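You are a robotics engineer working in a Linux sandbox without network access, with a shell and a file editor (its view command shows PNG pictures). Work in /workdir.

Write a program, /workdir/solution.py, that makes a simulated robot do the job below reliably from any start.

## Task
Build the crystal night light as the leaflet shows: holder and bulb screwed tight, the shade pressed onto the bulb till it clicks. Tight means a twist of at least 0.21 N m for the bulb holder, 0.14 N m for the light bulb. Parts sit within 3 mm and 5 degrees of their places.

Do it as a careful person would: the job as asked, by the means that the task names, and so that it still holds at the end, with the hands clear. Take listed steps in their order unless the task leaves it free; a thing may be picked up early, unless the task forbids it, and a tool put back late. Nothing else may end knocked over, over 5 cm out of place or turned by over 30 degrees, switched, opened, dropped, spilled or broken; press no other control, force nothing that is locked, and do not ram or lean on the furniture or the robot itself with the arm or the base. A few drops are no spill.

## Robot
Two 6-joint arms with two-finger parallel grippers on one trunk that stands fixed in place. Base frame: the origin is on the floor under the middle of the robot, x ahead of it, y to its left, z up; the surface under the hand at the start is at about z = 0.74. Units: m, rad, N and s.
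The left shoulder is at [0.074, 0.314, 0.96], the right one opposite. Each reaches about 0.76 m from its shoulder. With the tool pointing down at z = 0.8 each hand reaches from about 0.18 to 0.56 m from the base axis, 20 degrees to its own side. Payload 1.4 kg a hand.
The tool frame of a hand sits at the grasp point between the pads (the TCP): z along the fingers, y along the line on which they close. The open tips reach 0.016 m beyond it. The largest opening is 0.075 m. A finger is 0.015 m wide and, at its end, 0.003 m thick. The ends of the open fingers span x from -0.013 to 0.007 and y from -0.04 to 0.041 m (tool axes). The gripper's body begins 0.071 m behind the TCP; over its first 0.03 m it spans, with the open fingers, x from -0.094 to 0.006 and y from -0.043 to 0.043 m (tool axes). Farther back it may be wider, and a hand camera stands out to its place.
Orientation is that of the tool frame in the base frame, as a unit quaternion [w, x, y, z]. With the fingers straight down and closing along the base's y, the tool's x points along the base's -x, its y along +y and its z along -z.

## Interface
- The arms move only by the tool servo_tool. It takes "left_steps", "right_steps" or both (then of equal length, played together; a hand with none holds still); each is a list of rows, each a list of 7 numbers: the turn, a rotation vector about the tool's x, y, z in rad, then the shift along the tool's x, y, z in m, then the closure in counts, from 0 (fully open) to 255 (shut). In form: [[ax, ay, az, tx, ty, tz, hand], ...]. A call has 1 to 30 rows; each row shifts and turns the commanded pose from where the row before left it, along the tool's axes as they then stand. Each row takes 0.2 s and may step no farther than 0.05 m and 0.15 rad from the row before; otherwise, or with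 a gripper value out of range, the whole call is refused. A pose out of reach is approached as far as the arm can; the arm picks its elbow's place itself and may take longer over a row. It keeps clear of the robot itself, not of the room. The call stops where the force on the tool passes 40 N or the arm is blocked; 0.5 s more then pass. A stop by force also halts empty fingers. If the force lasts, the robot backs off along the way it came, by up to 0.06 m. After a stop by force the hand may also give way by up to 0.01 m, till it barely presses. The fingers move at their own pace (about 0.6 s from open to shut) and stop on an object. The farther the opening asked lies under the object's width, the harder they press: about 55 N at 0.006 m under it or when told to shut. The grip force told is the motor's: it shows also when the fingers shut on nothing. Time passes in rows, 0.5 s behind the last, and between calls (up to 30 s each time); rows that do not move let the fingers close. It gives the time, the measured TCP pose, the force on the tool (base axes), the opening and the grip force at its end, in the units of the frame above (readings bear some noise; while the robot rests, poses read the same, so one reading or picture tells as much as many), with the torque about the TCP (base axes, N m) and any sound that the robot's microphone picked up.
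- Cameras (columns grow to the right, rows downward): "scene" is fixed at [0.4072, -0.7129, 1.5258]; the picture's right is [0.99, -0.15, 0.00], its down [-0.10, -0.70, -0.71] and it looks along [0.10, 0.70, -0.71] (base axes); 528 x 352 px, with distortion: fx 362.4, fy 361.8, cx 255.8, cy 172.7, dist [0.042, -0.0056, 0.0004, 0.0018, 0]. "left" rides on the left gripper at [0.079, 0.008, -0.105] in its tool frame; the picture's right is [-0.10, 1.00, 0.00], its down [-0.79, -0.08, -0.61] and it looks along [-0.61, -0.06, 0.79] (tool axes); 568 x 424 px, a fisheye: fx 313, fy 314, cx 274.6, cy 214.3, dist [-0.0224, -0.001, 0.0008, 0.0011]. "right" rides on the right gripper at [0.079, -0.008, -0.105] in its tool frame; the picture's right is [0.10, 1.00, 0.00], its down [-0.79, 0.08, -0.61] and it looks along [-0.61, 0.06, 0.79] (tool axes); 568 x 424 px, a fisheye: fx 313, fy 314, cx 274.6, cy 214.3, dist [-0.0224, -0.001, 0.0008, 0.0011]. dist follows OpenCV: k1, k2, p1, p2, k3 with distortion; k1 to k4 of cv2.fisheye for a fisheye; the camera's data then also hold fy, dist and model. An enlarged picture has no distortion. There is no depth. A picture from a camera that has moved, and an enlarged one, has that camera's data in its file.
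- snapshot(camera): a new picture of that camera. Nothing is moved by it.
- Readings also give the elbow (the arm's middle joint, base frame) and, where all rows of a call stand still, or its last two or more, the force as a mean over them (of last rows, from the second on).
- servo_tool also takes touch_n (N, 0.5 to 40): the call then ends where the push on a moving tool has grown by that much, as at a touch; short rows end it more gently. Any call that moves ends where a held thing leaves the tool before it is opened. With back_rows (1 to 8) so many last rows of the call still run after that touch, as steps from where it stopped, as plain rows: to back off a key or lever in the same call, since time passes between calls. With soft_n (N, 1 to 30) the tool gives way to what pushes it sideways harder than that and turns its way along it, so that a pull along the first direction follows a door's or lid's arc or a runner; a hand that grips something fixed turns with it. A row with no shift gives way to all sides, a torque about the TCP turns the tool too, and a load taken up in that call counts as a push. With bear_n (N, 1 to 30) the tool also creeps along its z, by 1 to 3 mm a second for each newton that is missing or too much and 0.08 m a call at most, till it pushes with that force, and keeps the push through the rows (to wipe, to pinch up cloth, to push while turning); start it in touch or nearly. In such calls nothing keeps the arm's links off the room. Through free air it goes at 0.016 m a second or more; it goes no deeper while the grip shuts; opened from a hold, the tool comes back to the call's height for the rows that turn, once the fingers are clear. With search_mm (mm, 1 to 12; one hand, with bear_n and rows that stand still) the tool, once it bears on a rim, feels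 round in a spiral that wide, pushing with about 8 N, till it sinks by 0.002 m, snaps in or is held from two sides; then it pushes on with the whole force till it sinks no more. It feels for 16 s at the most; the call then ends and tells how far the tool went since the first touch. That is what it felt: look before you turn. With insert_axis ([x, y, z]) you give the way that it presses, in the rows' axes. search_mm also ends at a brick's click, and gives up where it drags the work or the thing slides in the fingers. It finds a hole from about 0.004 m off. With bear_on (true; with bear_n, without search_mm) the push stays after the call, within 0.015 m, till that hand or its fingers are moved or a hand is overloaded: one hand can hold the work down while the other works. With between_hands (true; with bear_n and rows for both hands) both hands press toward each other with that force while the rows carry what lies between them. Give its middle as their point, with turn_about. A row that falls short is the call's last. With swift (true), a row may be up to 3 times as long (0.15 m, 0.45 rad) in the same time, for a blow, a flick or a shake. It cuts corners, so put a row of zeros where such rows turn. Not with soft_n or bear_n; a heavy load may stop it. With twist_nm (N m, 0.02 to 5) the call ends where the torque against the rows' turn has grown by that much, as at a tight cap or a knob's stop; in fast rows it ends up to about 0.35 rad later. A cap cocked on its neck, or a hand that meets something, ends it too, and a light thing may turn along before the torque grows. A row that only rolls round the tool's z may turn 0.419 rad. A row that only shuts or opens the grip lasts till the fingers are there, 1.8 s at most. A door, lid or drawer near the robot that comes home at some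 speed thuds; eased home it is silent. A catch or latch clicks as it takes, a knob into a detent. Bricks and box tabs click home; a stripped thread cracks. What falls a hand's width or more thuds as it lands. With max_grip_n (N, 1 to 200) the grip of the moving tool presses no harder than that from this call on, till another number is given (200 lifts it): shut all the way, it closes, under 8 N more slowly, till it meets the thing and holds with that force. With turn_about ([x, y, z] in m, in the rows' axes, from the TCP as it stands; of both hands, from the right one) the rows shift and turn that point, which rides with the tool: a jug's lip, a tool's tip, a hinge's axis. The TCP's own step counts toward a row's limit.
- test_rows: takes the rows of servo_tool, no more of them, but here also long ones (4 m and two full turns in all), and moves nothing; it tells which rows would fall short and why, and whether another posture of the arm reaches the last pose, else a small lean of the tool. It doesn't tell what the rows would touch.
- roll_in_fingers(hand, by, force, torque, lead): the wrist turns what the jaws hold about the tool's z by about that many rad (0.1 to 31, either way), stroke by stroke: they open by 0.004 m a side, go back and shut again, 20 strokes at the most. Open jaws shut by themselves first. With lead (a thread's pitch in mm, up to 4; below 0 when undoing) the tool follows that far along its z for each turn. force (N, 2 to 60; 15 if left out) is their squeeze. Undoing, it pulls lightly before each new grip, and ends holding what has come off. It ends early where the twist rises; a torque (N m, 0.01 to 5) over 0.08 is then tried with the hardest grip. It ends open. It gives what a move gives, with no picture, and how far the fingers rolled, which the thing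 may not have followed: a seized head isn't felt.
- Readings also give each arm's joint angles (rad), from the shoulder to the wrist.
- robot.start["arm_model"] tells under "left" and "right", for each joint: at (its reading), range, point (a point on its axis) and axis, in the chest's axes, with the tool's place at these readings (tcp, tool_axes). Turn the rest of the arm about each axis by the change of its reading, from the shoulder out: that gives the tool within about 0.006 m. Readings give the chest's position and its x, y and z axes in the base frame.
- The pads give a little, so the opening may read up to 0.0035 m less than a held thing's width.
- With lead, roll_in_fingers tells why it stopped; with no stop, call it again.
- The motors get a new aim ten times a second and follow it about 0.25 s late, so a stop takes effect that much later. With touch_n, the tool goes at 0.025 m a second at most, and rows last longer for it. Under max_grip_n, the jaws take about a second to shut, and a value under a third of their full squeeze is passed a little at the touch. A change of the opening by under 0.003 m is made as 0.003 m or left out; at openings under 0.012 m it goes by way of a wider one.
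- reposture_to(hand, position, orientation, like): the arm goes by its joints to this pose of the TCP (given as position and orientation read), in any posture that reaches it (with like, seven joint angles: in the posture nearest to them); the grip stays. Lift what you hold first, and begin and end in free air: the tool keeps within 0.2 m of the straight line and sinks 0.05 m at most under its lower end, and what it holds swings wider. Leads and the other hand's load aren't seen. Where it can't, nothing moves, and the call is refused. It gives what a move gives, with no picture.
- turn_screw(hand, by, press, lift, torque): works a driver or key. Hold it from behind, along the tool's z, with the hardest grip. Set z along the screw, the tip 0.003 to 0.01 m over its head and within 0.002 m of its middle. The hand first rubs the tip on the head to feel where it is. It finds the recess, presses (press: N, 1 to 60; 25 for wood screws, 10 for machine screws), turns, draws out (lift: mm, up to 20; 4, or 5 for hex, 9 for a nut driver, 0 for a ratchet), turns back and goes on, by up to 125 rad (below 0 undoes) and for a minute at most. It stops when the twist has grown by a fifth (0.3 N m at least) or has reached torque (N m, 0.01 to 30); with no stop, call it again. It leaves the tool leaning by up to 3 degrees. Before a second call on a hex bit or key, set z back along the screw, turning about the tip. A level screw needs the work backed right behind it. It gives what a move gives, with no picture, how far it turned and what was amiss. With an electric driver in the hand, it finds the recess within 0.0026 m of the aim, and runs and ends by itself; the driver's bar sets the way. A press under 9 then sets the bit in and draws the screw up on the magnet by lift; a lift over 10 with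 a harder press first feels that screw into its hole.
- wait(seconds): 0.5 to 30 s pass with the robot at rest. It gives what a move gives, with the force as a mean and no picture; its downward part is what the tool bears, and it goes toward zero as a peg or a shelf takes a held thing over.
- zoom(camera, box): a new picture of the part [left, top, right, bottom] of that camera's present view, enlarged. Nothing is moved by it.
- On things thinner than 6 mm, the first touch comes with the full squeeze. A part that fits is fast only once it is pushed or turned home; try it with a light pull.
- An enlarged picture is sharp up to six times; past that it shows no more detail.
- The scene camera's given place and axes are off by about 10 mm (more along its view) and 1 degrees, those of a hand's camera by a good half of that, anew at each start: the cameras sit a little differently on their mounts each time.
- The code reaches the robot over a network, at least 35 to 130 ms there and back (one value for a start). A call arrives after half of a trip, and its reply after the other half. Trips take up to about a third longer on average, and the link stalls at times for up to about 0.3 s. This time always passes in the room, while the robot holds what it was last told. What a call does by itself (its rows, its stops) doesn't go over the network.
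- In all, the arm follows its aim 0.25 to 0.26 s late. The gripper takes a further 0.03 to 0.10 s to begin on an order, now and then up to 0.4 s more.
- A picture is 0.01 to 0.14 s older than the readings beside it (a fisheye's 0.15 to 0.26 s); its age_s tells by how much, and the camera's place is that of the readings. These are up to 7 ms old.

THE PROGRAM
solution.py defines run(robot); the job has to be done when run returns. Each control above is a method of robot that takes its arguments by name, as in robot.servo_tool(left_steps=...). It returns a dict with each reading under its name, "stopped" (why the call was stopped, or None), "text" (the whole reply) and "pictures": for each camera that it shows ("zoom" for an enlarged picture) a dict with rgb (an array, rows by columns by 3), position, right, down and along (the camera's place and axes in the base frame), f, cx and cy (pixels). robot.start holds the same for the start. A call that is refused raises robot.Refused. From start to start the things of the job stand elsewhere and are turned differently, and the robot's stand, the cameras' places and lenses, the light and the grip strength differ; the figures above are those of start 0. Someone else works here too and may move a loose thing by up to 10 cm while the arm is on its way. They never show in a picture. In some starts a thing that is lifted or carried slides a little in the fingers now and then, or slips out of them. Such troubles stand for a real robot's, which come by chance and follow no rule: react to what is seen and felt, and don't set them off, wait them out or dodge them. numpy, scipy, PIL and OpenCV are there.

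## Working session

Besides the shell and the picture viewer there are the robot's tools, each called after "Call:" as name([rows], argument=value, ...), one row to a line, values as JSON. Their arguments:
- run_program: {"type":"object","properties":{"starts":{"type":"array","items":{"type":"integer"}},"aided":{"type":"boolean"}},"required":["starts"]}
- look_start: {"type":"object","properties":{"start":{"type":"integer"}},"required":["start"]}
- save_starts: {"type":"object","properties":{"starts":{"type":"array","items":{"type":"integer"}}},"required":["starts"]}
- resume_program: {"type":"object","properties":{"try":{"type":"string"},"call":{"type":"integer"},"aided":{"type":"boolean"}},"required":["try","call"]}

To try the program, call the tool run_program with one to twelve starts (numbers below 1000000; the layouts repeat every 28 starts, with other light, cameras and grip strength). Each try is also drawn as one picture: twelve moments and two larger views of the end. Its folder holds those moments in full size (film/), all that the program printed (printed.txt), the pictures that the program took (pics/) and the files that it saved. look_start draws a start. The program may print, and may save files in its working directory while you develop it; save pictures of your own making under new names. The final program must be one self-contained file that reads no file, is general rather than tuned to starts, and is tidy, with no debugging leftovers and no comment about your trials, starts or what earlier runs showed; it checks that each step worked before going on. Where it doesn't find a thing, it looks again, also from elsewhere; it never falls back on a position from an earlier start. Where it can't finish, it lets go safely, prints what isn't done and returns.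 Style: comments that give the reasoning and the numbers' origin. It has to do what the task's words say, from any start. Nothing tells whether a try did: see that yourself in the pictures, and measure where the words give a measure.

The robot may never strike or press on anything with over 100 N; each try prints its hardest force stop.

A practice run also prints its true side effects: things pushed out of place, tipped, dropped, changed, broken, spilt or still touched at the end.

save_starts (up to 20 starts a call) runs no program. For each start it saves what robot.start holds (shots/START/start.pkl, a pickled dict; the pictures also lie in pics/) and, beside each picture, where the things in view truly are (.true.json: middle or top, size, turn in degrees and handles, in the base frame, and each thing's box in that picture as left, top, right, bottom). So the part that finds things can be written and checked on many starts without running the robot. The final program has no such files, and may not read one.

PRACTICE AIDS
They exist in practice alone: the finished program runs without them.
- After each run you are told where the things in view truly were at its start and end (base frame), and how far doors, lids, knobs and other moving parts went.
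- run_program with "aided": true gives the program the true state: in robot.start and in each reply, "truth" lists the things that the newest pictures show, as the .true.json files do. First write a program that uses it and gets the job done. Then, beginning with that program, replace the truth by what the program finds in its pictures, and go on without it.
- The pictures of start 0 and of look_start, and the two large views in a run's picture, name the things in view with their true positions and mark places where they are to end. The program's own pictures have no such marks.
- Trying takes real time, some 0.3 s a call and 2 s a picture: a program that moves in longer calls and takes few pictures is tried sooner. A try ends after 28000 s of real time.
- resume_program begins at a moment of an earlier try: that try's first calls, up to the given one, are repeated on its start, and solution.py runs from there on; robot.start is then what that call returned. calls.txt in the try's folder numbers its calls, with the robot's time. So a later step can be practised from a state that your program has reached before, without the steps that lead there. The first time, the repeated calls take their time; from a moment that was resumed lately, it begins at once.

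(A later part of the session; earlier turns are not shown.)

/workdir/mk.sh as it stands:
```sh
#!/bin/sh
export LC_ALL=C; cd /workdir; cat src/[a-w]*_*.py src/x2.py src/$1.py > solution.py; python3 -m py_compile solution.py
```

```bash
cd /workdir && cat src/j_screw.py
```

```text
# ----------------------------------------------------------------------------------------------
# Screwing in the holder and the bulb
# ----------------------------------------------------------------------------------------------
class Thread:
    """A part that screws on: what it goes onto, how far over its final place it stands when only
    set on (m), its pitch (m), and the grip (N) and the twist (N m) that tighten it."""

    def __init__(self, onto, travel, pitch, force, twist):
        self.onto, self.travel, self.pitch, self.force, self.twist = onto, travel, pitch, force, twist


# The twists are the task's 0.21 and 0.14 N m with a margin for the joints' friction, which may
# make up 0.15 N m of the reading.  The pads pass on about 0.4 times the grip times the width.
THREADS = {HOLDER: Thread(SLEEVE, 0.006, 0.0015, 60, 0.42), BULB: Thread(HOLDER, 0.008, 0.003, 30, 0.32)}
DISH_RIM = -0.0046  # its height over the dish's middle


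class Screwer(Builder):
    def __init__(self, robot):
        super().__init__(robot)
        self.steadying = False

    def steady(self):
        """The left hand takes hold of the dish's rim, since the whole lamp spins at 0.13 N m."""
        arm, dish, seat, options = self.left, self.room.things[DISH], np.array([-0.003, 0, 0.008]), []
        for lean, aside in product((80, 84), range(-55, -14, 5)):
            hold = hold_at(dish, lean * DEG, DISH_RIM, seat)
            yaw = arm.heading(dish.centre) + aside * DEG
            p, rot = upright(hold, dish.centre, yaw)
            back = -unit(flat(rot[:, 2]))
            q = arm.cal.joints(p + np.outer([0, 0.03, 0.055], back), rot)
            if joint_room(q).min() > 0.05:
                # The flatter it lies and the farther round to the left, the more room the right hand has to turn.
                cost = (100 * over_by(0.025, arm.clearance(q, WIDEST, self.lamp).min()) + 3 * over_by(0.25, joint_room(q).min())
                        + 3 * over_by(0.5, q[:, 4].min()) + (aside + 55) / 60 + (84 - lean) / 5)
                options.append((cost, hold, yaw, back))
        if not options:
            raise Trouble("the left hand can't reach the dish")
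        _, hold, yaw, back = min(options, key=lambda option: option[0])
        arm.closure = closure_for(WIDEST)
        arm.travel(arm.reach(*upright(hold, dish.centre + 0.055 * back, yaw)), rest=2)
        self.steadying = True
        for away, doubt in ((0.03, 0.014), (0.012, 0.004)):
            self.measure(arm, dish, doubt, 0.4)
            arm.line(*upright(hold, dish.centre + away * back, yaw), 0.012)
            arm.settle(*upright(hold, dish.centre + away * back, yaw), seat, 0.0015, 0.003, 0.04, 4)
        arm.line(*upright(hold, dish.centre, yaw), 0.008)
        self.say("steady", arm.settle(*upright(hold, dish.centre, yaw), seat, 0.0012, 0.002, 0.04, 4), (yaw - arm.heading(dish.centre)) / DEG)
        arm.grip(0, 25)
        self.say("steadied", arm.opening)
        self.truth(DISH, FOOT)
        if abs(arm.opening - 2 * DISH.radius + 0.001) > 0.004:
            raise Trouble("the dish is not squarely between the fingers")

    def release_lamp(self):
        if self.steadying:
            arm, self.steadying = self.left, False
            arm.relax()
            arm.grip(WIDEST)
            arm.back_off(-0.05 * unit(flat(arm.pose()[1][:, 2])), 0.015)

    def sweep(self, hold, centre):
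        """The headings between which the right hand can turn a part there, from the left to the right."""
        arm, shape = self.right, hold.thing.shape
        yaws = arm.heading(centre) + np.arange(-65, 66, 5) * DEG
        p, rot = (np.array(a) for a in zip(*[upright(hold, centre, yaw) for yaw in yaws]))
        q = arm.cal.joints(p, rot)
        # With its fifth joint nearly straight the wrist has to whip round, and the hand strays.
        ok = (joint_room(q) > 0.07) & (np.abs(q[:, 4] - np.pi / 2) < 1.1)
        ok[ok] = arm.clearance(q[ok], GRIPS[shape].width + 0.018, self.lamp + [shape], load=False) > 0.003
        runs = np.split(np.arange(len(yaws)), np.flatnonzero(~ok))
        run = max((r[ok[r]] for r in runs), key=len)
        return (yaws[run[-1]], yaws[run[0]]) if len(run) else (0, 0)

    def first_turn(self, hold):
        """The cost of setting a part on its thread in that hold, and the headings for its first turn."""
        shape = hold.thing.shape
        place = np.r_[self.room.things[FOOT].centre[:2], TABLE + HEIGHTS[shape] + THREADS[shape].travel]
        (first, last), (high, low) = (self.sweep(hold, place + h * UP) for h in (0, 0.024))
        first = min(first, high, self.right.heading(place) + 35 * DEG)
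        last = max(last, first - 70 * DEG)
        if first - last < 30 * DEG or first < low or not 15 * DEG < lean_of(hold.axis) < 108 * DEG:
            return np.inf, 0, 0
        return 2 * (70 * DEG - first + last) + 0.7 * abs(lean_of(hold.axis) - 55 * DEG), first, last

    def set_on(self):
        """Sets the part in the right hand onto its thread and gives it a first turn."""
        arm, hold = self.right, self.right.held
        shape = hold.thing.shape
        thread, below = THREADS[shape], self.room.things[THREADS[shape].onto]
        rise = HEIGHTS[shape] + thread.travel - HEIGHTS[thread.onto]
        cost, first, last = self.first_turn(hold)
        self.say("set_on", lean_of(hold.axis) / DEG, first / DEG, last / DEG)
        if not np.isfinite(cost):
            raise Trouble("the %s sits badly in the fingers" % shape.name)

        def over(height, yaw=first):
            return upright(hold, below.centre + (rise + height) * UP, yaw)

        def settle(height, level):
            return arm.settle(*over(height), hold.centre + shape.bottom * hold.axis, level, 0.002, 0.02, 6)

        arm.travel(arm.reach(*over(0.024)), rest=2)
        for height, doubt, level in ((0.018, 0.014, 0.0015), (0.012, 0.003, 0.0008)):
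            self.check_hold(arm, 0.004)
            self.measure(arm, below, doubt, 0.4)
            arm.line(*over(height), 0.012)
            self.say("  step", settle(height, level))
        self.say("  step", settle(0.004, 0.0008))
        arm.line(*over(-0.004), 0.004, rest=2)
        self.say("  on", (arm.pose()[0] - over(0)[0]) * 1000)
        self.truth(shape, FOOT)
        # The thread begins 7 mm below the rim; a part that stands on the rim holds the hand back.
        if arm.pose()[0][2] - over(0)[0][2] > 0.004 or self.check_hold(arm, 0.003) > 0.004:
            arm.line(*over(0.024), 0.012)
            raise Trouble("the %s has not gone onto its thread" % shape.name)
        try:
            arm.line(*over(-0.003, last), 0.03, hold.centre, swing_step=0.1)
            self.say("  turned", (arm.pose()[0] - over(0, last)[0]) * 1000)
        finally:
            hold.thing.score = 0
            if arm.held:
                self.let_go(arm)
                arm.back_off(0.03 * UP)
        self.truth(shape, FOOT)
        if not self.seen_on_lamp(arm, shape, thread.travel):
            raise Lost(shape)

    def screw(self, thing):
        """Turns a part that sits on its thread, stroke by stroke, till it is home and tight."""
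        arm, shape, grip, thread = self.right, thing.shape, GRIPS[thing.shape], THREADS[thing.shape]
        below, options = self.room.things[thread.onto], []
        for lean in np.arange(25, 66, 5) * DEG:
            hold = hold_at(thing, lean, grip.place, np.array([0, 0, 0.007]))
            first, last = self.sweep(hold, thing.centre)
            above = arm.cal.joints(*upright(hold, thing.centre + 0.035 * UP, (first + last) / 2))
            if first - last > 35 * DEG and joint_room(above) > 0.05:
                options.append((first - last - 0.5 * lean, first, last, hold))
        if not options:
            raise Trouble("the right hand can't reach the %s" % shape.name)
        _, first, last, hold = max(options, key=lambda option: option[0])
        middle, opening = (first + last) / 2, closure_for(grip.width + 0.018)
        self.say("screw", lean_of(hold.axis) / DEG, (first - last) / DEG)

        def swing_to(yaw, height=0.0, rest=1):
            arm.closure = opening
            arm.line(*upright(hold, thing.centre + height * UP, yaw), 0.04, hold.centre, pause=1, rest=rest)

        def stroke(start, end, force, pace, **stop):
            """Swings back with open fingers, grips and turns; gives how far it came, if a twist stopped it."""
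            swing_to(start)
            arm.closure = 255  # shut in the same call, so that the twist counts from the empty hand's
            sink = thread.pitch * (start - end) / (2 * np.pi) + 0.001
            through = arm.line(*upright(hold, thing.centre - sink * UP, end), 0.04, hold.centre, swing_step=pace,
                               pause=1, rest=0, max_grip_n=force, may_stop=bool(stop), **stop)
            rot = arm.pose()[1]
            turned = start - np.arctan2(-rot[1, 0], -rot[0, 0])
            self.say("  stroke", through, stop, turned / DEG, (arm.pose()[0] + rot @ hold.centre - thing.centre) * 1000, arm.opening, arm.reply["right_torque"][2], rotvec(arm.cal.tool(arm.command)[1] @ rot.T)[2], arm.reply["left_torque"][2], arm.reply.get("heard"))
            self.truth(shape, FOOT)
            if arm.opening < grip.width - 0.006:
                raise Lost(FOOT)
            return turned if "torque" in (arm.reply["stopped"] or "") else None

        def gap():
            """Looks at the part and the one below it; gives how far it still has to go down."""
            swing_to(middle, rest=2)
            self.measure(arm, below, 0.005, 0.3)
            self.measure(arm, thing, 0.005, 0.45)
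            self.say("  gap", (thing.centre[2] - below.centre[2] - HEIGHTS[shape] + HEIGHTS[thread.onto]) * 1000)
            return thing.centre[2] - below.centre[2] - HEIGHTS[shape] + HEIGHTS[thread.onto]

        arm.closure = opening
        arm.travel(arm.reach(*upright(hold, thing.centre + 0.03 * UP, middle)), rest=2)
        self.measure(arm, thing, 0.012, 0.45)
        try:
            # Quick strokes run it down, with a grip so light that the pads slip once it is home.  The camera
            # tells the gap within a millimetre, so the strokes go on till that no longer shrinks.
            advance, left, idle = thread.pitch * (first - last) / (2 * np.pi), gap(), 0
            while left > 0.4 * advance and idle < 2:
                strokes = int(np.clip(left / advance + 0.5, 1, 5))
                for _ in range(strokes):
                    stroke(first, last, grip.force, 0.14)
                before, left = left, gap()
                idle += before - left < 0.5 * strokes * advance
            if left > 0.003:
                raise Trouble("the %s doesn't go down its thread" % shape.name)
            # Slow, hard strokes tighten it.  Once it is tight, a stroke only winds up the soft wrist,
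            # by less than 20 degrees; two such in a row rule out a stop by the joints' friction.
            firm, reach = 0, min(0.45, (first - last) / 2)
            for _ in range(16):
                turned = stroke(middle + reach, middle - reach, thread.force, 0.04, twist_nm=thread.twist)
                firm = firm + 1 if turned is not None and turned < 20 * DEG else 0
                if firm == 2:
                    return
            raise Trouble("the %s doesn't get tight" % shape.name)
        finally:
            arm.relax()
            arm.grip(grip.width + 0.018)
            arm.back_off(0.03 * UP, 0.015)

    def screw_in(self, shape):
        """Puts the holder or the bulb on and screws it tight."""
        if not self.knows(FOOT):
            self.locate(FOOT)
        if shape not in self.lamp and (self.knows(shape) or not self.seen_on_lamp(self.right, shape, THREADS[shape].travel)):
            self.left.park()
            self.fetch(self.right, shape, lambda hold: self.first_turn(hold)[0])
            self.left.park()
            self.set_on()
        self.right.park()
        self.steady()
        self.screw(self.room.things[shape])
        self.release_lamp()
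```

```bash
cd /workdir && cat src/k_shade.py src/l_job.py src/x2.py src/e22.py; cat t41.py
```

```text
# ----------------------------------------------------------------------------------------------
# The shade
# ----------------------------------------------------------------------------------------------
def press_leads(q, side):
    """How far each joint's command has to lead it: to take up its friction, and for each newton downward."""
    each = jacobian(q, side).T @ [0, 0, -1, 0, 0, 0] / STIFFNESS
    return 0.8 * np.clip(each * STIFFNESS * 50, -1, 1) * friction_lag(q), each


def most_force(q, side):
    """How hard the arm can press down in that posture (N), short of its 40 N stop."""
    forces, (slack, each) = np.arange(1, 39), press_leads(q, side)
    lead = slack + forces[:, None] * each
    return int(np.sum((np.abs(lead).max(1) < MOST_LEAD) & (joint_room(q + lead) > 0.015)))


class Shader(Screwer):
    def way_to_press(self, arm, hold, lift):
        """The cost of pressing the shade on in that hold, from that far over its place, and the best heading."""
        place, best = np.r_[self.room.things[FOOT].centre[:2], TABLE + HEIGHTS[SHADE]], (np.inf, 0)
        for aside in np.arange(-50, 51, 10) * DEG:
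            p, rot = upright(hold, place, arm.heading(place) + aside)
            q = arm.cal.joints(np.array([p, p + lift * UP]), rot)
            if joint_room(q).min() > 0.06 and lean_of(hold.axis) < 80 * DEG:
                cost = (38 - most_force(q[0], arm.side)) / 8 + 3 * over_by(0.15, joint_room(q).min()) + 0.3 * abs(aside)
                best = min(best, (cost, arm.heading(place) + aside))
        return best

    def stand_by(self, arm):
        """Takes a camera to where it sees the holder and the shade over it, from the side and 0.29 m away."""
        place = np.r_[self.room.things[FOOT].centre[:2], 1.02]
        arm.closure = closure_for(WIDEST)
        for aside in np.array([-20, 0, -40, 20]) * DEG * MIRROR[arm.side][1]:
            yaw = arm.heading(place) + aside
            if self.visit(arm, place - 0.17 * leaning(np.pi / 2, yaw), attitude(yaw, 78 * DEG)):
                return self.find_candle(arm, 0.016)
        raise Trouble("the lamp can't be seen from the side")

    def find_candle(self, arm, doubt):
        """The holder's place, from the outline of sleeve, holder and bulb together."""
        holder = self.room.things[HOLDER]
        view = self.close_up(arm, CANDLE, holder.centre + 0.01 * UP, doubt)
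        fit = self.match(view, CANDLE, holder.centre, [UP], doubt, 0.03)
        self.show(view, [fit], "candle", (fit.centre - holder.centre) * 1000)
        if fit.score < 0.45:
            raise Lost(FOOT)
        holder.centre = fit.centre
        self.shift_lamp(fit.centre)
        return fit.centre

    def shade_offset(self, arm, offset, axis, doubt):
        """How far the shade is from its place on the lamp as that camera sees it, and its axis, given a guess at both."""
        place = self.find_candle(arm, 0.004) + (HEIGHTS[SHADE] - HEIGHTS[HOLDER]) * UP
        view = arm.zoom(place + offset, SHADE.size + doubt)
        fit = self.match(view, SHADE, place + offset, [axis], doubt)
        self.show(view, [fit], "shade", (fit.centre - place) * 1000, fit.axis[:2] / DEG)
        self.truth(SHADE, BULB)
        if fit.score < 0.45:
            raise Trouble("the shade is not seen over the lamp")
        return fit.centre - place, fit.axis

    def clicked(self):
        return any(word in self.right.heard for word in ("snap", "click"))

    def press(self, arm, hold):
        """Presses straight down with the gripped shade, harder and harder, till it clicks."""
        arm.grip(0, 60)
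        (p0, rot0), jac = arm.pose(), jacobian(arm.q, arm.side)
        rot0 = swing(rot0 @ hold.axis, UP) @ rot0
        (slack, each), most = press_leads(arm.q, arm.side), most_force(arm.q, arm.side)
        base = arm.q + slack
        for force in [2, 4] + list(np.linspace(4, most, 2 + most // 3)[1:]):
            if self.clicked():
                break
            # The springs aren't known exactly, so whatever the hand strays is taken off the next command.
            p, rot = arm.pose()
            base = base + 0.7 * np.linalg.solve(jac, np.r_[flat(p0 - p), rotvec(rot0 @ rot.T)])
            going = arm.send(list(np.linspace(arm.command, base + force * each, 4)[1:]), rest=2, may_stop=True)
            self.say("  press", force, going, (arm.pose()[0] - p0) * 1000, rotvec(rot0 @ arm.pose()[1].T) / DEG, arm.reply[arm.side + "_contact_force"], self.right.heard)
            if not going or norm(arm.pose()[0] - p0) > 0.015:
                break
        self.truth(SHADE, BULB)
        arm.relax()

    def lift_off(self, arm):
        arm.held = None
        arm.grip(GRIPS[SHADE].opening + 0.006)
        arm.back_off(0.025 * UP, 0.012)

    def lower_shade(self):
        """Lowers the shade in the right hand onto the bulb, guided by the left camera, and presses it on."""
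        arm, hold = self.right, self.right.held
        cost, yaw = self.way_to_press(arm, hold, 0.072)
        if not np.isfinite(cost):
            raise Trouble("the shade sits badly in the fingers")
        place = self.stand_by(self.left) + (HEIGHTS[SHADE] - HEIGHTS[HOLDER]) * UP

        def over(height):
            return upright(hold, place + height * UP, yaw)

        arm.travel(arm.reach(*over(0.072)), rest=2)  # its rim clears the bulb from 0.056 m up
        for height, doubt in ((0.066, 0.016), (0.034, 0.006), (0.012, 0.004)):
            arm.line(*over(height), 0.012)
            arm.settle(*over(height), hold.centre, 0.0012, 0.003, 0.015, 5)
            self.check_hold(arm)
            p, rot = arm.pose()
            centre = p + rot @ hold.centre
            place = centre - self.shade_offset(self.left, centre - place, rot @ hold.axis, doubt)[0]
        # The clip meets the bulb 2 to 4 mm over its place; from then on the hand stays behind.
        for height in np.arange(0.008, -0.005, -0.002):
            arm.settle(*over(height), hold.centre, 0.001, 0.0012, 0.015, 4)
            self.say("  lower", height, (arm.pose()[0] - over(height)[0]) * 1000)
            if arm.pose()[0][2] - over(height)[0][2] > 0.003:
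                break
        self.truth(SHADE, BULB)
        try:
            self.press(arm, hold)
        finally:
            hold.thing.centre, hold.thing.axis, hold.thing.score = place, UP, 0
            self.lift_off(arm)

    def press_again(self):
        """Takes the shade on the lamp by its finial anew, with the arm and the posture that press hardest."""
        shade, options = self.room.things[SHADE], []
        for arm, lean in product((self.right, self.left), range(20, 51, 3)):
            hold = hold_at(shade, lean * DEG, GRIPS[SHADE].place, SEATS[1])
            options.append((*self.way_to_press(arm, hold, 0.026), arm, hold))
        cost, yaw, arm, hold = min(options, key=lambda option: option[0])
        self.say("press again", arm.side, cost, lean_of(hold.axis) / DEG)
        if not np.isfinite(cost):
            raise Trouble("no hand reaches the top of the shade")
        arm.other.park()
        arm.closure = closure_for(GRIPS[SHADE].opening + 0.012)
        arm.travel(arm.reach(*upright(hold, shade.centre + 0.026 * UP, yaw)), rest=2)
        for height, doubt in ((0.012, 0.012), (0.0, 0.004)):
            self.measure(arm, shade, doubt, 0.45)
            arm.line(*upright(hold, shade.centre + height * UP, yaw), 0.008)
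        arm.settle(*upright(hold, shade.centre, yaw), SEATS[1], 0.001, 0.002, 0.02, 5)
        try:
            self.press(arm, hold)
        finally:
            self.lift_off(arm)
        arm.park()

    def fit_shade(self):
        """Puts the shade on the bulb and presses it till it clicks."""
        if not self.knows(FOOT):
            self.locate(FOOT)
        if SHADE in self.lamp:
            self.press_again()
        elif self.knows(SHADE) or not self.seen_on_lamp(self.left, SHADE):
            self.left.park()
            self.fetch(self.right, SHADE, lambda hold: self.way_to_press(self.right, hold, 0.072)[0])
            self.right.heard = ""
            self.lower_shade()
            if not self.seen_on_lamp(self.left, SHADE):
                raise Lost(SHADE)
        if not self.clicked():
            raise Trouble("the shade has not clicked")
        self.stand_by(self.left)
        offset, axis = self.shade_offset(self.left, np.zeros(3), UP, 0.008)
        sight = unit(self.room.things[SHADE].centre - self.left.cal.camera(self.left.q)[0])  # along it, sizes tell too little
        if norm(cross(offset, sight)) > 0.004 or angle(axis, UP) > 5 * DEG:
            raise Trouble("the shade is not square on the bulb")


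# ----------------------------------------------------------------------------------------------
# The whole job
# ----------------------------------------------------------------------------------------------
class Job(Shader):
    def recover(self, trouble):
        """After a step has gone wrong: a lost thing's place is given up, and the hands back off, empty ones opened."""
        if isinstance(trouble, Lost) and trouble.shape in self.room.things:
            self.room.things[trouble.shape].score = 0
        self.release_lamp()
        for arm in (self.left, self.right):
            if arm.clearance(arm.q) < 0.015:
                arm.relax()
                if not arm.held:
                    arm.grip(min(WIDEST, arm.opening + 0.02))
                arm.back_off(0.04 * UP if arm.held else 0.01 * UP - 0.025 * arm.pose()[1][:, 2], 0.012)

    def attempt(self, step, *arguments):
        """Runs a step till it has worked; gives None, or what went wrong in the end."""
        trouble = None
        for _ in range(7):
            try:
                if trouble:
                    last, trouble = trouble, None
                    self.recover(last)
                step(*arguments)
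                return None
            except (Trouble, self.robot.Refused) as error:
                self.say("TROUBLE", error)
                trouble = error
        return trouble

    def clear_hands(self):
        self.recover(None)
        for arm in (self.left, self.right):
            if arm.held:
                self.set_aside(arm)
        for arm in (self.left, self.right):
            arm.park()

    def build(self):
        steps = [("find the parts", self.map_table)]
        steps += [("put the %s on the rod" % shape.name, self.stack, shape) for shape in STACK]
        steps += [("screw the %s tight" % shape.name, self.screw_in, shape) for shape in THREADS]
        steps += [("press the shade on", self.fit_shade)]
        for n, (_, *step) in enumerate(steps):
            self.checkpoint(n)
            trouble = self.attempt(*step)
            if trouble:
                print("Stopped, because %s. Not done: %s." % (trouble, "; ".join(name for name, *_ in steps[n:])))
                break
        trouble = self.attempt(self.clear_hands)
        if trouble:
            print("The hands are not clear, because %s." % trouble)


# ---- development harness ----
import pickle,time,traceback,io
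np.set_printoptions(precision=1,suppress=True,linewidth=200)
F=open('log.txt','w');DATA=open('data.pkl','wb');MOVES=[];COUNT=[0,0]
SH={s.name:s for s in LOOKS}
def fmt(w): return '%.4g'%w if isinstance(w,(float,np.floating)) else str(w)
class Counted:
    def __init__(s,r): s.r=r;s.start=r.start;s.Refused=r.Refused;s.last=r.start;s.seen={};s.drop=None
    def __getattr__(s,k):
        f=getattr(s.r,k)
        def g(**a):
            COUNT[0]+=1
            if k=='servo_tool' and s.drop is not None:
                key=[x for x in a if x.endswith('_steps')][0];side=key[:-6];rows=a[key]
                if s.drop<len(rows):
                    n,s.drop=s.drop,None;w=closure_for(s.last[side+'_gripper_width']+.007)
                    r=f(**{key:rows[:n]+[x[:6]+[w] for x in (rows[n:]+[[0.0]*7]*2)[:2]]});print('  FORCED DROP at',r[side+'_position'],file=F,flush=True)
                    r=f(**{key:[[0.0]*6+[255]]});r=s.r.reposture_to(hand=side,position=list(r[side+'_position']),orientation=list(r[side+'_orientation']),like=list(r[side+'_joint angles']))
                    r['stopped']='the held thing left the tool';s.last=r;return r
                s.drop-=len(rows)
            r=f(**a)
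            if 'time' in r: s.last=r
            if r.get('truth'): s.seen=r['truth']
            return r
        return g
class P(pickle.Pickler):
    def persistent_id(s,o): return o.name if isinstance(o,Shape) else 'robot' if isinstance(o,Counted) else 'big' if isinstance(o,np.ndarray) and o.size>50000 else None
class Dev(Job):
    first=0
    def say(s,*w): print('%.0f'%s.robot.last['time'],*map(fmt,w),file=F,flush=True)
    def truth(s,*shapes):
        T=[t for t in s.robot.seen if SH.get(t['name']) in shapes]
        if T: s.say('   TRUTH',*['%s %s t%d y%d;'%(t['name'][-6:],np.round(np.array(t['centre'])*1000).astype(int),t['tilt'],t['yaw']) for t in T])
    def show(s,v,fits,*w,quiet=False):
        n=COUNT[1];COUNT[1]+=1;quiet or s.say('#%d'%n,*[f.shape.name[-6:]+' %.2f/%.2f'%(f.score,f.shown) for f in fits[:3]],*w)
        im=np.clip(v.rgb,0,255).astype(np.uint8).copy()
        pickle.dump((n,w[0] if w else '',cv2.imencode('.jpg',im,[1,97])[1],dict(f=v.f,c=v.c,k=v.k,eye=v.eye,axes=v.axes,q=v.q,tool=v.tool,opening=v.opening,screens=[(t.shape.name,t.centre,t.axis) for t in v.screens]),[(f.shape.name,f.centre,f.axis,f.score) for f in fits]),DATA);DATA.flush()
        for f,col in zip(fits,[(255,0,0),(0,255,0),(0,255,255),(255,0,255)]*9):
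            for p in v.lines(f.shape,f.centre,f.axis,7/v.scale(f.centre))[3]:
                if np.abs(p).max()<5000: cv2.circle(im,tuple(int(x) for x in np.round(p*16)),14,col,-1,cv2.LINE_AA,4)
        cv2.putText(im,'%d %s %s'%(n,w[0] if w else '',' '.join('%.2f'%f.score for f in fits[:3])),(5,24),0,.8,(255,255,0),2,cv2.LINE_AA)
        cv2.imwrite('d%03d.jpg'%n,im[...,::-1],[1,80])
    def peek(s,arm,tag,c=None,r=.06): s.show(arm.snapshot() if c is None else arm.zoom(c,r),[],tag)
    def checkpoint(s,n):
        s.say('##### STEP',n,'call',COUNT[0],'cpu %.0f'%time.process_time())
        try:
            with open('state%s.pkl'%n,'wb') as f: P(f).dump({k:v for k,v in s.__dict__.items()})
        except Exception as e: s.say('PICKLE',e)
    def attempt(s,step,*a):
        s.skip=getattr(s,'skip',0)-1
        return None if s.skip>=0 else super().attempt(step,*a)
    def restore(s,path,skip=0):
        robot=s.robot
        class U(pickle.Unpickler):
            def persistent_load(u,k): return robot if k=='robot' else SH.get(k)
            def find_class(u,m,k): return globals()[k] if k in globals() and 'numpy' not in m else super().find_class(m,k)
        s.__dict__.update(U(open('/workdir/runs/'+path+'.pkl','rb')).load());s.skip=skip;r=robot.start
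        for a in (s.left,s.right):
            k=a.side+'_';q=a.q;a.read(robot.reposture_to(hand=a.side,position=list(r[k+'position']),orientation=list(r[k+'orientation']),like=list(r[k+'joint angles'])));a.command=np.delete(r[k+'joint angles'],2);s.say('resync',(a.q-q)*1000)
_send=Arm.send
def send(s,commands,rest=1,**o):
    q0,c0=s.q,s.command
    try: ok=False;ok=_send(s,commands,rest,**o)
    finally:
        MOVES.append(dict(side=s.side,t=s.reply['time'],q0=q0,c0=c0,q=s.q,c=s.command,n=len(commands),rest=rest,ok=ok,held=s.held is not None,F=s.reply[s.side+'_contact_force'],T=s.reply[s.side+'_torque']))
        if not ok and 'twist' not in str(s.reply['stopped']): print('  STOP',s.reply['stopped'] or [k+':'+str(v)[:200] for k,v in s.reply.items() if 'reach' in k],file=F,flush=True)
        if s.reply.get('heard'): print('  HEARD',s.reply['heard'],file=F,flush=True)
    return ok
Arm.send=send
import sys as _sys,types as _types
def _register():
    _m=_types.ModuleType('devsol');_sys.modules['devsol']=_m
    for _k,_v in list(globals().items()):
        if isinstance(_v,type) and _v.__module__==__name__: _v.__module__='devsol';setattr(_m,_k,_v)
def run(robot):
    _register()
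    if 'left' not in robot.start.get('pictures',{}): robot.start['pictures']={k:robot.snapshot(camera=k)['pictures'][k] for k in ('left','right')}
    j=Dev(Counted(robot))
    try: experiment(j)
    except Exception: print(traceback.format_exc()[-1800:],file=F,flush=True);print('CRASH')
    j.say('END',[s.name[-6:] for s in j.lamp],'cpu %.0f'%time.process_time())
    pickle.dump(MOVES,open('moves.pkl','wb'))
def experiment(j):
    rng=np.random.default_rng(int(abs(j.robot.start['left_position'][0])*1e4))
    j.checkpoint(0);j.attempt(j.map_table);j.checkpoint(1);j.attempt(j.place_foot);res=[]
    for n,shape in enumerate(STACK+[HOLDER,BULB,SHADE]):
        arm=j.owner(shape);done=[]
        fit=(lambda h:j.way_down(h)[0]) if shape in STACK else (lambda h:j.way_to_press(j.right,h,.072)[0]) if shape is SHADE else (lambda h:j.first_turn(h)[0])
        def step():
            j.fetch(arm,shape,fit)
            if not done:
                done.append(1);arm.other.park();h=arm.held;foot=j.room.things[FOOT].centre
                yaw=j.way_down(h)[1] if shape in STACK else j.way_to_press(arm,h,.072)[1] if shape is SHADE else j.first_turn(h)[1]
                z=ROD_TOP+.025-shape.bottom if shape in STACK else HEIGHTS[shape]+(.072 if shape is SHADE else .03)
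                j.robot.drop=int(rng.integers(1,9))
                try: arm.travel(arm.reach(*upright(h,foot+z*UP,yaw)),rest=2)
                finally: j.robot.drop=None
            j.set_aside(arm);j.truth(shape)
        j.checkpoint(n+2)
        t=j.attempt(step)
        if t: res.append(str(t))
    j.attempt(j.clear_hands);print(res)
# dry run with ideal kinematics and stubbed vision: catches programming errors
import t40,dev,sys,traceback
from t40 import *
class Sim(FakeRobot):
    class Refused(Exception): pass
    def __init__(s,j,start): s.j=j;s.start=start;s.q={a.side:a.q.copy() for a in (j.left,j.right)};s.w={'left':.075,'right':.075};s.t=0;s.n=0;s.strokes=0;s.cl={'left':0,'right':0};s.c=dict(s.q)
    def servo_tool(s,left_steps=None,right_steps=None,**o):
        side='left' if left_steps else 'right';rows=left_steps or right_steps;p,R,_=forward(s.c[side],side);stopped=None;r={};s.n+=1
        assert 1<=len(rows)<=30
        for row in rows:
            if norm(np.array(row[:3]))>.15 or norm(np.array(row[3:6]))>.05: raise s.Refused('row too long %s'%row)
            if row[6]==255 and s.cl[side]!=255 or (row[6]==255 and 'max_grip_n' in o and s.w[side]==0):
                p0=forward(s.q[side],side)[0];d,sh=min(((t.distance(p0+R[:,2]*.006),i,k) for i,(k,t) in enumerate(s.j.room.things.items())))[::2]
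                s.w[side]=0 if d>.004 else .067 if s.j.steadying and side=='left' else .009 if sh is FOOT else GRIPS[sh].width-.001
            elif row[6]<255: s.w[side]=.075*(1-row[6]/255)
            s.cl[side]=row[6]
            if 'twist_nm' in o and o['twist_nm']>.2: stopped='twist';break
            p,R=p+R@row[3:6],R@turn(np.array(row[:3]));q=inverse(p,R,side)
            if joint_room(q)<0: r['out of reach']=1;print('OUT OF REACH',q);break
            s.c[side]=q;s.t+=.2;lag=friction_lag(q);s.q[side]=np.clip(s.q[side],q-lag,q+lag)
        if stopped or r: s.c=dict(s.q)
        s.t+=.6
        for k in s.q: r.update({k+'_joint angles':np.insert(s.q[k],2,0),k+'_gripper_width':s.w[k],k+'_grasp_force':0,k+'_contact_force':np.zeros(3),k+'_torque':np.zeros(3)})
        if sys._getframe(2).f_code.co_name=='press': r['heard']='snap'
        return dict(r,stopped=stopped,time=s.t)
class V: pass
def zoom(a,c,r):
    u=a.aim(c);half=np.clip(r*a.lens.scale(c),48,200)
    if np.any(np.abs(u-a.lens.size/2)>a.lens.size/2+half/2): raise Trouble("out of the camera's view")
    v=V();v.tool=a.pose();v.eye=a.cal.camera(a.q)[0];return v
Arm.zoom=zoom
dev.mouths=lambda v,f:[f]
for n in map(int,sys.argv[1:]):
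    j=make(n);j.robot=j.left.robot=j.right.robot=R=Sim(j,j.robot.start)
    for a in (j.left,j.right): a.command=a.q.copy()
    def match(view,shape,centre,axes,doubt,lean=0,j=j):
        t=j.room.things.get(shape);f=sys._getframe(1).f_code.co_name
        if f=='measure' and shape in THREADS and shape in j.lamp: centre=np.r_[centre[:2],max(TABLE+HEIGHTS[shape],centre[2]-.002)]
        if f=='identify': return Fit(shape,centre,t.axis,.9)
        return Fit(shape,centre,axes[len(axes)//2 if len(axes)==9 else 0],.6 if f=='inspect' else .9)
    j.match=match;j.scan=lambda *a:None;j.map_table=lambda:None;j.checkpoint=lambda n:None
    dev.refine=lambda v,f,*a:f
    j.say=lambda *w: print('  ',int(R.t),*[x if not isinstance(x,float) else round(x,2) for x in w]) if str(w[0])[:3] in('TRO','SET','LOC','pre') else None
    t0=time.time();print('---',n)
    try: j.build()
    except Exception: print(traceback.format_exc()[-1500:])
    print('   end',len(j.lamp),'t',int(R.t),'calls',R.n,'cpu',int(time.time()-t0),flush=True)
```

```bash
cd /workdir && sed -i "s/stopped='twist';break/stopped='torque';break/" t41.py && grep -h -m3 "torque\|twist" runs/039_start88/log.txt | cut -c1-200; grep -h "STOP" runs/039_start88/log.txt | sort | uniq -c | cut -c1-220 | head; timeout 550 python3 t41.py 3 8 2>&1 | tail -30 | cut -c1-200
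```

```text
  STOP stopped in row 8 (right hand): the torque grew by the amount asked; the commanded pose is now the measured one
  STOP stopped in row 12 (right hand): the torque grew by the amount asked; the commanded pose is now the measured one
  STOP stopped in row 5 (right hand): the torque grew by the amount asked; the commanded pose is now the measured one
      1   STOP stopped in row 12 (right hand): the torque grew by the amount asked; the commanded pose is now the measured one
      1   STOP stopped in row 18 (right hand): the torque grew by the amount asked; the commanded pose is now the measured one
      8   STOP stopped in row 5 (right hand): the torque grew by the amount asked; the commanded pose is now the measured one
      1   STOP stopped in row 6 (right hand): the torque grew by the amount asked; the commanded pose is now the measured one
      1   STOP stopped in row 8 (right hand): the torque grew by the amount asked; the commanded pose is now the measured one
      2   STOP stopped in row 9 (right hand): the torque grew by the amount asked; the commanded pose is now the measured one
--- 3
   end 10 t 525 calls 283 cpu 8
--- 8
   end 10 t 532 calls 282 cpu 9
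```

```bash
cd /workdir && ./mk.sh e22
```

```text
(no output)
```

Call:
run_program(starts=[114,115], aided=true)

```text
start 114: the program ran to its end; ended at 1012 s after 736 calls; force stops 0; side effects: none; picture: runs/040_start114/film.png
truly, at the start (base frame, m): night light foot middle [0.456, 0.031, 0.838], turned -136.0 degrees; bronze collar middle [0.511, 0.411, 0.751], turned 48.0 degrees; large crystal ball middle [0.387, 0.209, 0.769], turned -176.0 degrees; brass bead middle [0.279, 0.359, 0.754], turned -163.0 degrees; small crystal ball middle [0.514, 0.24, 0.764], turned 0.0 degrees; drip dish middle [0.342, 0.411, 0.759], turned 62.0 degrees; candle sleeve middle [0.303, 0.319, 0.767], turned -35.0 degrees; bulb holder middle [0.396, -0.114, 0.763], turned -58.0 degrees; light bulb middle [0.327, -0.314, 0.764], turned 14.0 degrees; small lampshade middle [0.504, -0.167, 0.793], turned 178.0 degrees; crystal ball board middle [0.397, 0.303, 0.749], turned -74.0 degrees; lampshade board middle [0.377, -0.223, 0.751], turned -105.0 degrees; folded blue t-shirt middle [0.415, -0.66, 0.771], turned -89.0 degrees; folded blue t-shirt middle [0.425, -0.655, 0.75], turned -91.0 degrees
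truly, at the end (base frame, m): night light foot middle [0.345, 0.005, 0.838], turned -138.0 degrees; bronze collar middle [0.413, 0.277, 0.754], turned -63.0 degrees; large crystal ball middle [0.389, 0.142, 0.761], turned -35.0 degrees; brass bead middle [0.473, 0.162, 0.746], turned -149.0 degrees; small crystal ball middle [0.473, 0.08, 0.756], turned 31.0 degrees; drip dish middle [0.55, 0.377, 0.751], turned 15.0 degrees; candle sleeve middle [0.472, 0.399, 0.767], turned -83.0 degrees; bulb holder middle [0.48, -0.421, 0.759], turned 4.0 degrees; light bulb middle [0.306, -0.402, 0.756], turned -128.0 degrees; small lampshade middle [0.412, -0.261, 0.795], turned 129.0 degrees; crystal ball board middle [0.396, 0.303, 0.749], turned -74.0 degrees; folded blue t-shirt middle [0.415, -0.66, 0.771], turned -89.0 degrees; folded blue t-shirt middle [0.425, -0.655, 0.75], turned -91.0 degrees; lampshade board middle [0.377, -0.223, 0.751], turned -105.0 degrees
[]

start 115: the program ran to its end; ended at 1548 s after 1202 calls; force stops 0; side effects: lamp ball big broken; lamp ball small broken; picture: runs/040_start115/film.png
truly, at the start (base frame, m): night light foot middle [0.609, -0.047, 0.838], turned 150.0 degrees; bronze collar middle [0.614, 0.348, 0.754], turned -160.0 degrees; large crystal ball middle [0.389, 0.314, 0.769], turned -118.0 degrees; brass bead middle [0.526, 0.118, 0.746], turned -21.0 degrees; small crystal ball middle [0.379, 0.254, 0.764], turned -10.0 degrees; drip dish middle [0.64, 0.192, 0.757], turned 72.0 degrees; candle sleeve middle [0.527, 0.373, 0.767], turned -43.0 degrees; bulb holder middle [0.399, -0.29, 0.763], turned -33.0 degrees; light bulb middle [0.42, -0.422, 0.764], turned 64.0 degrees;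 small lampshade middle [0.594, -0.289, 0.795], turned 50.0 degrees; lampshade board middle [0.517, -0.319, 0.751], turned -92.0 degrees; crystal ball board middle [0.515, 0.29, 0.749], turned -99.0 degrees
truly, at the end (base frame, m): night light foot middle [0.402, -0.06, 0.838], turned 154.0 degrees; bronze collar middle [0.379, 0.442, 0.746], turned -143.0 degrees; large crystal ball middle [-7.445, -0.409, -60.02], turned -46.0 degrees; brass bead middle [0.494, 0.2, 0.754], turned 5.0 degrees; small crystal ball middle [-7.466, 0.599, -60.003], turned -172.0 degrees; drip dish middle [0.493, 0.04, 0.751], turned 43.0 degrees; candle sleeve middle [0.37, 0.061, 0.751], turned 52.0 degrees; bulb holder middle [0.368, -0.157, 0.755], turned 114.0 degrees; light bulb middle [0.521, -0.111, 0.756], turned -49.0 degrees; small lampshade middle [0.548, -0.341, 0.795], turned 16.0 degrees; lampshade board middle [0.516, -0.319, 0.751], turned -92.0 degrees; crystal ball board middle [0.515, 0.292, 0.749], turned -98.0 degrees; folded blue t-shirt middle [0.515, -0.759, 0.771], turned -89.0 degrees
["the large crystal ball can't be found", "the small crystal ball can't be found"]
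```

```bash
cd /workdir && grep -v "^[0-9]* #[0-9]" runs/040_start115/log.txt | cut -c1-170 | head -150
```

```text
0 ##### STEP 0 call 0 cpu 0
68 leaflet [ 851.  -129.9  852.8] -12
68 ##### STEP 1 call 61 cpu 26
68 === drag left [607.1 -41.9 740. ] [400. -60. 740.] 0.07 64 51.69 0
87   rod gripped 0.0098
89   dragged [ 6.3  7.3 -4.1] [-5.  -5.8  0. ]
89    TRUTH t foot [585 -42 838] t0 y154;
90   dragged [-0.7  1.8 -1.9] [-4.4 -7.3  0. ]
90    TRUTH t foot [543 -49 838] t1 y155;
92   dragged [ 3.9  1.9 -2.2] [-7.6 -8.8  0. ]
92    TRUTH t foot [513 -51 838] t1 y156;
94   dragged [-3.8 -2.7 -1.9] [-4.5 -6.7  0. ]
94    TRUTH t foot [470 -57 838] t0 y155;
96   dragged [-3.2 -4.2 -1. ] [-2.  -3.3  0. ]
96    TRUTH t foot [436 -61 838] t1 y155;
98   dragged [-1.1 -2.2 -1.1] [-1.2 -1.6  0. ]
98    TRUTH t foot [403 -61 838] t0 y155;
99   dragged [-2.3 -1.1 -1.5] [ 0.7 -0.6  0. ]
99    TRUTH t foot [402 -60 838] t0 y154;
109    TRUTH t foot [402 -60 838] t0 y154;
109 ##### STEP 2 call 81 cpu 27
116   margin 0.1633 [0.92, 0.76] 0.5747
116 === grasp bronze collar left  1.639 (40, np.int64(5)) 40
116    TRUTH collar [614 348 754] t0 y-160;
126 at grasp 0.8993 3 [ 0.3 -0.5 -0.8]
128 gripped 0.0328 12.3
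  FORCED DROP at [0.5632, 0.1099, 0.9166]
  STOP the held thing left the tool
136 TROUBLE the bronze collar is not where it was
136 LOCATE bronze collar
138    TRUTH collar [590 177 754] t0 y-179;
143   margin 0.1563 [0.89, 0.74] 0.5043
143 === grasp bronze collar left  1.484 (40, np.int64(5)) 40
143    TRUTH collar [590 177 754] t0 y-179;
152 at grasp 0.9093 2 [-0.3  0.4 -0.9]
154 gripped 0.0325 12.8
156 SET ASIDE bronze collar
171    TRUTH collar [379 442 746] t0 y-143;
171 ##### STEP 3 call 127 cpu 34
177   margin 0.31 [np.float64(0.56), np.float64(0.25), np.float64(0.22), np.float64(0.21)] 0.9082
177 === grasp large crystal ball left  0.3014 (40, np.int64(0)) 40
177    TRUTH l ball [389 314 769] t0 y-118;
194 at grasp 1.437 8 [ 0.4 -1.6 -1.2]
196 gripped 0.0454 13.5
  FORCED DROP at [0.3912, 0.139, 1.0188]
  STOP the held thing left the tool
205 TROUBLE the large crystal ball is not where it was
205 LOCATE large crystal ball
275 TROUBLE the large crystal ball can't be found
275 LOCATE large crystal ball
347 TROUBLE the large crystal ball can't be found
347 LOCATE large crystal ball
419 TROUBLE the large crystal ball can't be found
419 LOCATE large crystal ball
492 TROUBLE the large crystal ball can't be found
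492 LOCATE large crystal ball
564 TROUBLE the large crystal ball can't be found
564 LOCATE large crystal ball
636 TROUBLE the large crystal ball can't be found
636 ##### STEP 4 call 488 cpu 88
644   margin 0.4843 [0.93, 0.93] 0.6953
644 === grasp brass bead left  0.9603 (40, np.int64(3)) 40
644    TRUTH s bead [526 118 746] t0 y-21;
656 at grasp 0.455 4 [-0.1 -0.4  0.1]
658 gripped 0.023 13
  FORCED DROP at [0.4408, -0.0352, 0.985]
  STOP the held thing left the tool
665 TROUBLE the brass bead is not where it was
665 LOCATE brass bead
667    TRUTH s bead [488   6 746] t0 y-25;
672 TROUBLE the brass bead is not where it was
672 LOCATE brass bead
675    TRUTH s bead [484 -90 746] t0 y-30;
677 === grasp brass bead left  2.112 (25, np.int64(5)) 25
677    TRUTH s bead [484 -90 746] t0 y-30;
689 at grasp 0.4096 1 [-0.2 -0.5  0.3]
691 gripped 0.023 13
693 SET ASIDE brass bead
706    TRUTH s bead [494 200 754] t0 y5;
706 ##### STEP 5 call 541 cpu 96
713   margin 0.1603 [np.float64(0.53), np.float64(0.37), np.float64(0.28), np.float64(0.25)] 0.8561
713 === grasp small crystal ball left  0.2176 (35, np.int64(0)) 35
713    TRUTH l ball [379 254 764] t0 y-10;
723 at grasp 0.6584 3 [ 0.8 -0.1  0.1]
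724 gripped 0.0361 12.5
  FORCED DROP at [0.4049, 0.1572, 1.0075]
  STOP the held thing left the tool
734 TROUBLE the small crystal ball is not where it was
734 LOCATE small crystal ball
806 TROUBLE the small crystal ball can't be found
806 LOCATE small crystal ball
880 TROUBLE the small crystal ball can't be found
880 LOCATE small crystal ball
954 TROUBLE the small crystal ball can't be found
954 LOCATE small crystal ball
1028 TROUBLE the small crystal ball can't be found
1028 LOCATE small crystal ball
1102 TROUBLE the small crystal ball can't be found
1102 LOCATE small crystal ball
1176 TROUBLE the small crystal ball can't be found
1176 ##### STEP 6 call 897 cpu 148
1182   margin 0.1445 [0.79, 0.64] 18.45
1182 === grasp drip dish left  0.6775 (45, np.int64(2)) 26.57
1182    TRUTH p dish [641 193 757] t19 y70;
1188 TROUBLE the drip dish is not where it was
1194 LOCATE drip dish
1196    TRUTH p dish [641 195 757] t19 y69;
1201   margin 0.1592 [0.79, 0.63] 18.8
1201 === grasp drip dish left  1.21 (50, np.int64(2)) 32.55
1201    TRUTH p dish [641 195 757] t19 y69;
1209 at grasp 0.5442 2 [ 0.6 -0.   0.5]
1211 gripped 0.0216 10.1
  FORCED DROP at [0.4566, -0.0337, 1.0103]
  STOP the held thing left the tool
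1219 TROUBLE the drip dish is not where it was
1219 LOCATE drip dish
1220    TRUTH p dish [520 111 751] t0 y33;
1226   margin 0.007528 [0.81, 0.8] 0.2211
1229   margin 0.1229 [0.85, 0.73] 0.8686
1229 === grasp drip dish left  0.7057 (40, np.int64(2)) 40
1229    TRUTH p dish [520 111 751] t0 y33;
1237 at grasp 0.6498 1 [ 0.6  0.6 -0.4]
1239 gripped 0.021 14.4
1241 SET ASIDE drip dish
1256    TRUTH p dish [493  40 751] t0 y43;
1256 ##### STEP 7 call 959 cpu 156
1261   margin 0.3908 [0.84, 0.84] 0.4865
1261 === grasp candle sleeve left  0.118 (40, np.int64(0)) 40
1261    TRUTH sleeve [527 375 767] t0 y-42;
1274 at grasp 0.4134 5 [-0.1  0.5 -0.3]
1276 gripped 0.021 13.5
  FORCED DROP at [0.527, 0.1597, 0.9243]
  STOP the held thing left the tool
1284 TROUBLE the candle sleeve is not where it was
1284 LOCATE candle sleeve
1286    TRUTH sleeve [526 274 759] t90 y129;
1290   margin 0.3749 [0.82, 0.82] 89.56
1290 === grasp candle sleeve left  2.153 (85, np.int64(1)) 4.595
1290    TRUTH sleeve [526 274 759] t90 y129;
1305 at grasp 0.6327 7 [-0.  -0.1 -0.6]
1307 gripped 0.021 13.7
1309 SET ASIDE candle sleeve
1325    TRUTH sleeve [370  61 751] t90 y52;
1325 ##### STEP 8 call 1012 cpu 162
1335   margin 0.411 [0.87, 0.45] 90.03
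1335 === grasp bulb holder right  0.7496 (85, np.int64(0)) 5.027
1335    TRUTH holder [ 399 -290  763] t90 y-33;
1343 at grasp 0.5052 1 [ 0.5  0.3 -0.2]
1344 gripped 0.0294 13.6
  FORCED DROP at [0.4608, -0.1376, 0.9055]
```

```bash
cd /workdir && grep -v "^[0-9]* #[0-9]" runs/040_start114/log.txt | grep -v "margin\|at grasp\|gripped\|dragged" | cut -c1-150 | head -120
```

```text
0 ##### STEP 0 call 0 cpu 0
68 leaflet [709.3 -68.  852.8] 0
68 ##### STEP 1 call 61 cpu 26
68 === drag left [456.4  32.2 739.8] [350.    0.  739.8] 0.07 64 11.45 0
88    TRUTH t foot [429  32 838] t0 y-135;
90    TRUTH t foot [385  20 838] t0 y-136;
92    TRUTH t foot [344   8 838] t0 y-136;
94    TRUTH t foot [345   5 838] t0 y-137;
103    TRUTH t foot [345   5 838] t0 y-138;
103 ##### STEP 2 call 77 cpu 28
111 === grasp bronze collar left  0.9748 (40, np.int64(1)) 21.72
111    TRUTH collar [511 411 751] t19 y48;
  FORCED DROP at [0.4906, 0.1628, 0.9152]
  STOP the held thing left the tool
130 TROUBLE the bronze collar is not where it was
130 LOCATE bronze collar
132    TRUTH collar [510 411 790] t19 y48;
137 === grasp bronze collar left shift 4.098 (-130, np.int64(4)) 50.14
137    TRUTH collar [510 411 790] t19 y48;
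187 === grasp bronze collar left shift 2.056 (-95, np.int64(0)) 5.212
187    TRUTH collar [495 140 757] t90 y-17;
228 === grasp bronze collar left  1.995 (55, np.int64(1)) 35.09
228    TRUTH collar [473 160 757] t90 y156;
241 SET ASIDE bronze collar
255    TRUTH collar [412 277 754] t0 y-63;
255 ##### STEP 3 call 178 cpu 47
262 === grasp large crystal ball left  0.2305 (40, np.int64(0)) 40
262    TRUTH l ball [387 210 769] t0 y-176;
  STOP stopped in row 4 (left hand): the held thing left the tool; the commanded pose is now the measured one
281 TROUBLE the large crystal ball is not where it was
281 LOCATE large crystal ball
284    TRUTH l ball [388 209 769] t0 y-174;
290 === grasp large crystal ball left  0.3533 (45, np.int64(0)) 45
290    TRUTH l ball [388 209 769] t0 y-174;
  STOP stopped in row 5 (left hand): the held thing left the tool; the commanded pose is now the measured one
308 TROUBLE the large crystal ball is not where it was
313 LOCATE large crystal ball
316    TRUTH l ball [413 199 771] t57 y-160;
341 === grasp large crystal ball left  0.4812 (40, np.int64(0)) 12.88
341    TRUTH l ball [413 199 771] t57 y-160;
  FORCED DROP at [0.377, 0.0387, 0.9768]
  STOP the held thing left the tool
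365 TROUBLE the large crystal ball is not where it was
365 LOCATE large crystal ball
367    TRUTH l ball [311 108 761] t180 y-68;
373 === grasp large crystal ball left  0.3659 (40, np.int64(0)) 40
373    TRUTH l ball [311 108 761] t180 y-68;
387 SET ASIDE large crystal ball
401    TRUTH l ball [389 142 761] t180 y-35;
401 ##### STEP 4 call 279 cpu 62
406 === grasp brass bead left  1.591 (40, np.int64(4)) 40
406    TRUTH s bead [278 359 754] t0 y-163;
  FORCED DROP at [0.3894, 0.2068, 1.006]
  STOP the held thing left the tool
431 TROUBLE the brass bead is not where it was
431 LOCATE brass bead
434    TRUTH s bead [384 274 754] t0 y-120;
441 === grasp brass bead left  1.273 (35, np.int64(4)) 35
441    TRUTH s bead [384 274 754] t0 y-120;
455 SET ASIDE brass bead
465    TRUTH s bead [473 162 746] t0 y-149;
465 ##### STEP 5 call 326 cpu 70
470 === grasp small crystal ball left  0.1433 (40, np.int64(0)) 40
470    TRUTH l ball [514 241 764] t0 y0;
  FORCED DROP at [0.3678, 0.0109, 0.979]
  STOP the held thing left the tool
497 TROUBLE the small crystal ball is not where it was
497 LOCATE small crystal ball
498    TRUTH l ball [420  44 756] t0 y-52;
506 === grasp small crystal ball left  0.6324 (35, np.int64(0)) 35
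506    TRUTH l ball [420  44 756] t0 y-52;
526 SET ASIDE small crystal ball
539    TRUTH l ball [473  80 756] t0 y31;
539 ##### STEP 6 call 383 cpu 79
553 === grasp drip dish left  0.8083 (30, np.int64(2)) 30
553    TRUTH p dish [341 411 759] t0 y63;
561 TROUBLE the drip dish is not where it was
567 LOCATE drip dish
569    TRUTH p dish [341 411 759] t0 y63;
582 === grasp drip dish left  0.8244 (35, np.int64(2)) 35
582    TRUTH p dish [341 411 759] t0 y63;
  FORCED DROP at [0.406, 0.2903, 0.9442]
  STOP the held thing left the tool
601 TROUBLE the drip dish is not where it was
601 LOCATE drip dish
604    TRUTH p dish [410 344 759] t0 y45;
628 === grasp drip dish left  0.7136 (40, np.int64(2)) 40
628    TRUTH p dish [410 344 759] t0 y45;
632 TROUBLE the drip dish is not where it was
632 LOCATE drip dish
635    TRUTH p dish [380 346 759] t0 y45;
656 === grasp drip dish left  0.784 (40, np.int64(2)) 40
656    TRUTH p dish [380 346 759] t0 y45;
669 SET ASIDE drip dish
683    TRUTH p dish [550 377 751] t0 y15;
683 ##### STEP 7 call 475 cpu 93
688 === grasp candle sleeve left  0.5374 (40, np.int64(0)) 40
688    TRUTH sleeve [302 319 767] t0 y-35;
  FORCED DROP at [0.3403, 0.2387, 0.8726]
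  STOP the held thing left the tool
706 TROUBLE the candle sleeve is not where it was
706 LOCATE candle sleeve
708    TRUTH sleeve [324 257 759] t90 y-27;
715 === grasp candle sleeve left  1.445 (70, np.int64(1)) 18.85
715    TRUTH sleeve [324 257 759] t90 y-27;
728 SET ASIDE candle sleeve
742    TRUTH sleeve [472 399 767] t180 y-83;
742 ##### STEP 8 call 515 cpu 100
751 === grasp bulb holder right  1.56 (85, np.int64(0)) 11.21
751    TRUTH holder [ 396 -114  763] t90 y-58;
  FORCED DROP at [0.4121, -0.0463, 0.8342]
  STOP the held thing left the tool
767 TROUBLE the bulb holder is not where it was
767 LOCATE bulb holder
769    TRUTH holder [472 -74 755] t90 y103;
777 === grasp bulb holder right shift 1.702 (-40, np.int64(1)) 50.24
777    TRUTH holder [472 -74 755] t90 y103;
821 === grasp bulb holder right  0.237 (40, np.int64(0)) 40
821    TRUTH holder [ 433 -298  767] t0 y13;
832 SET ASIDE bulb holder
```

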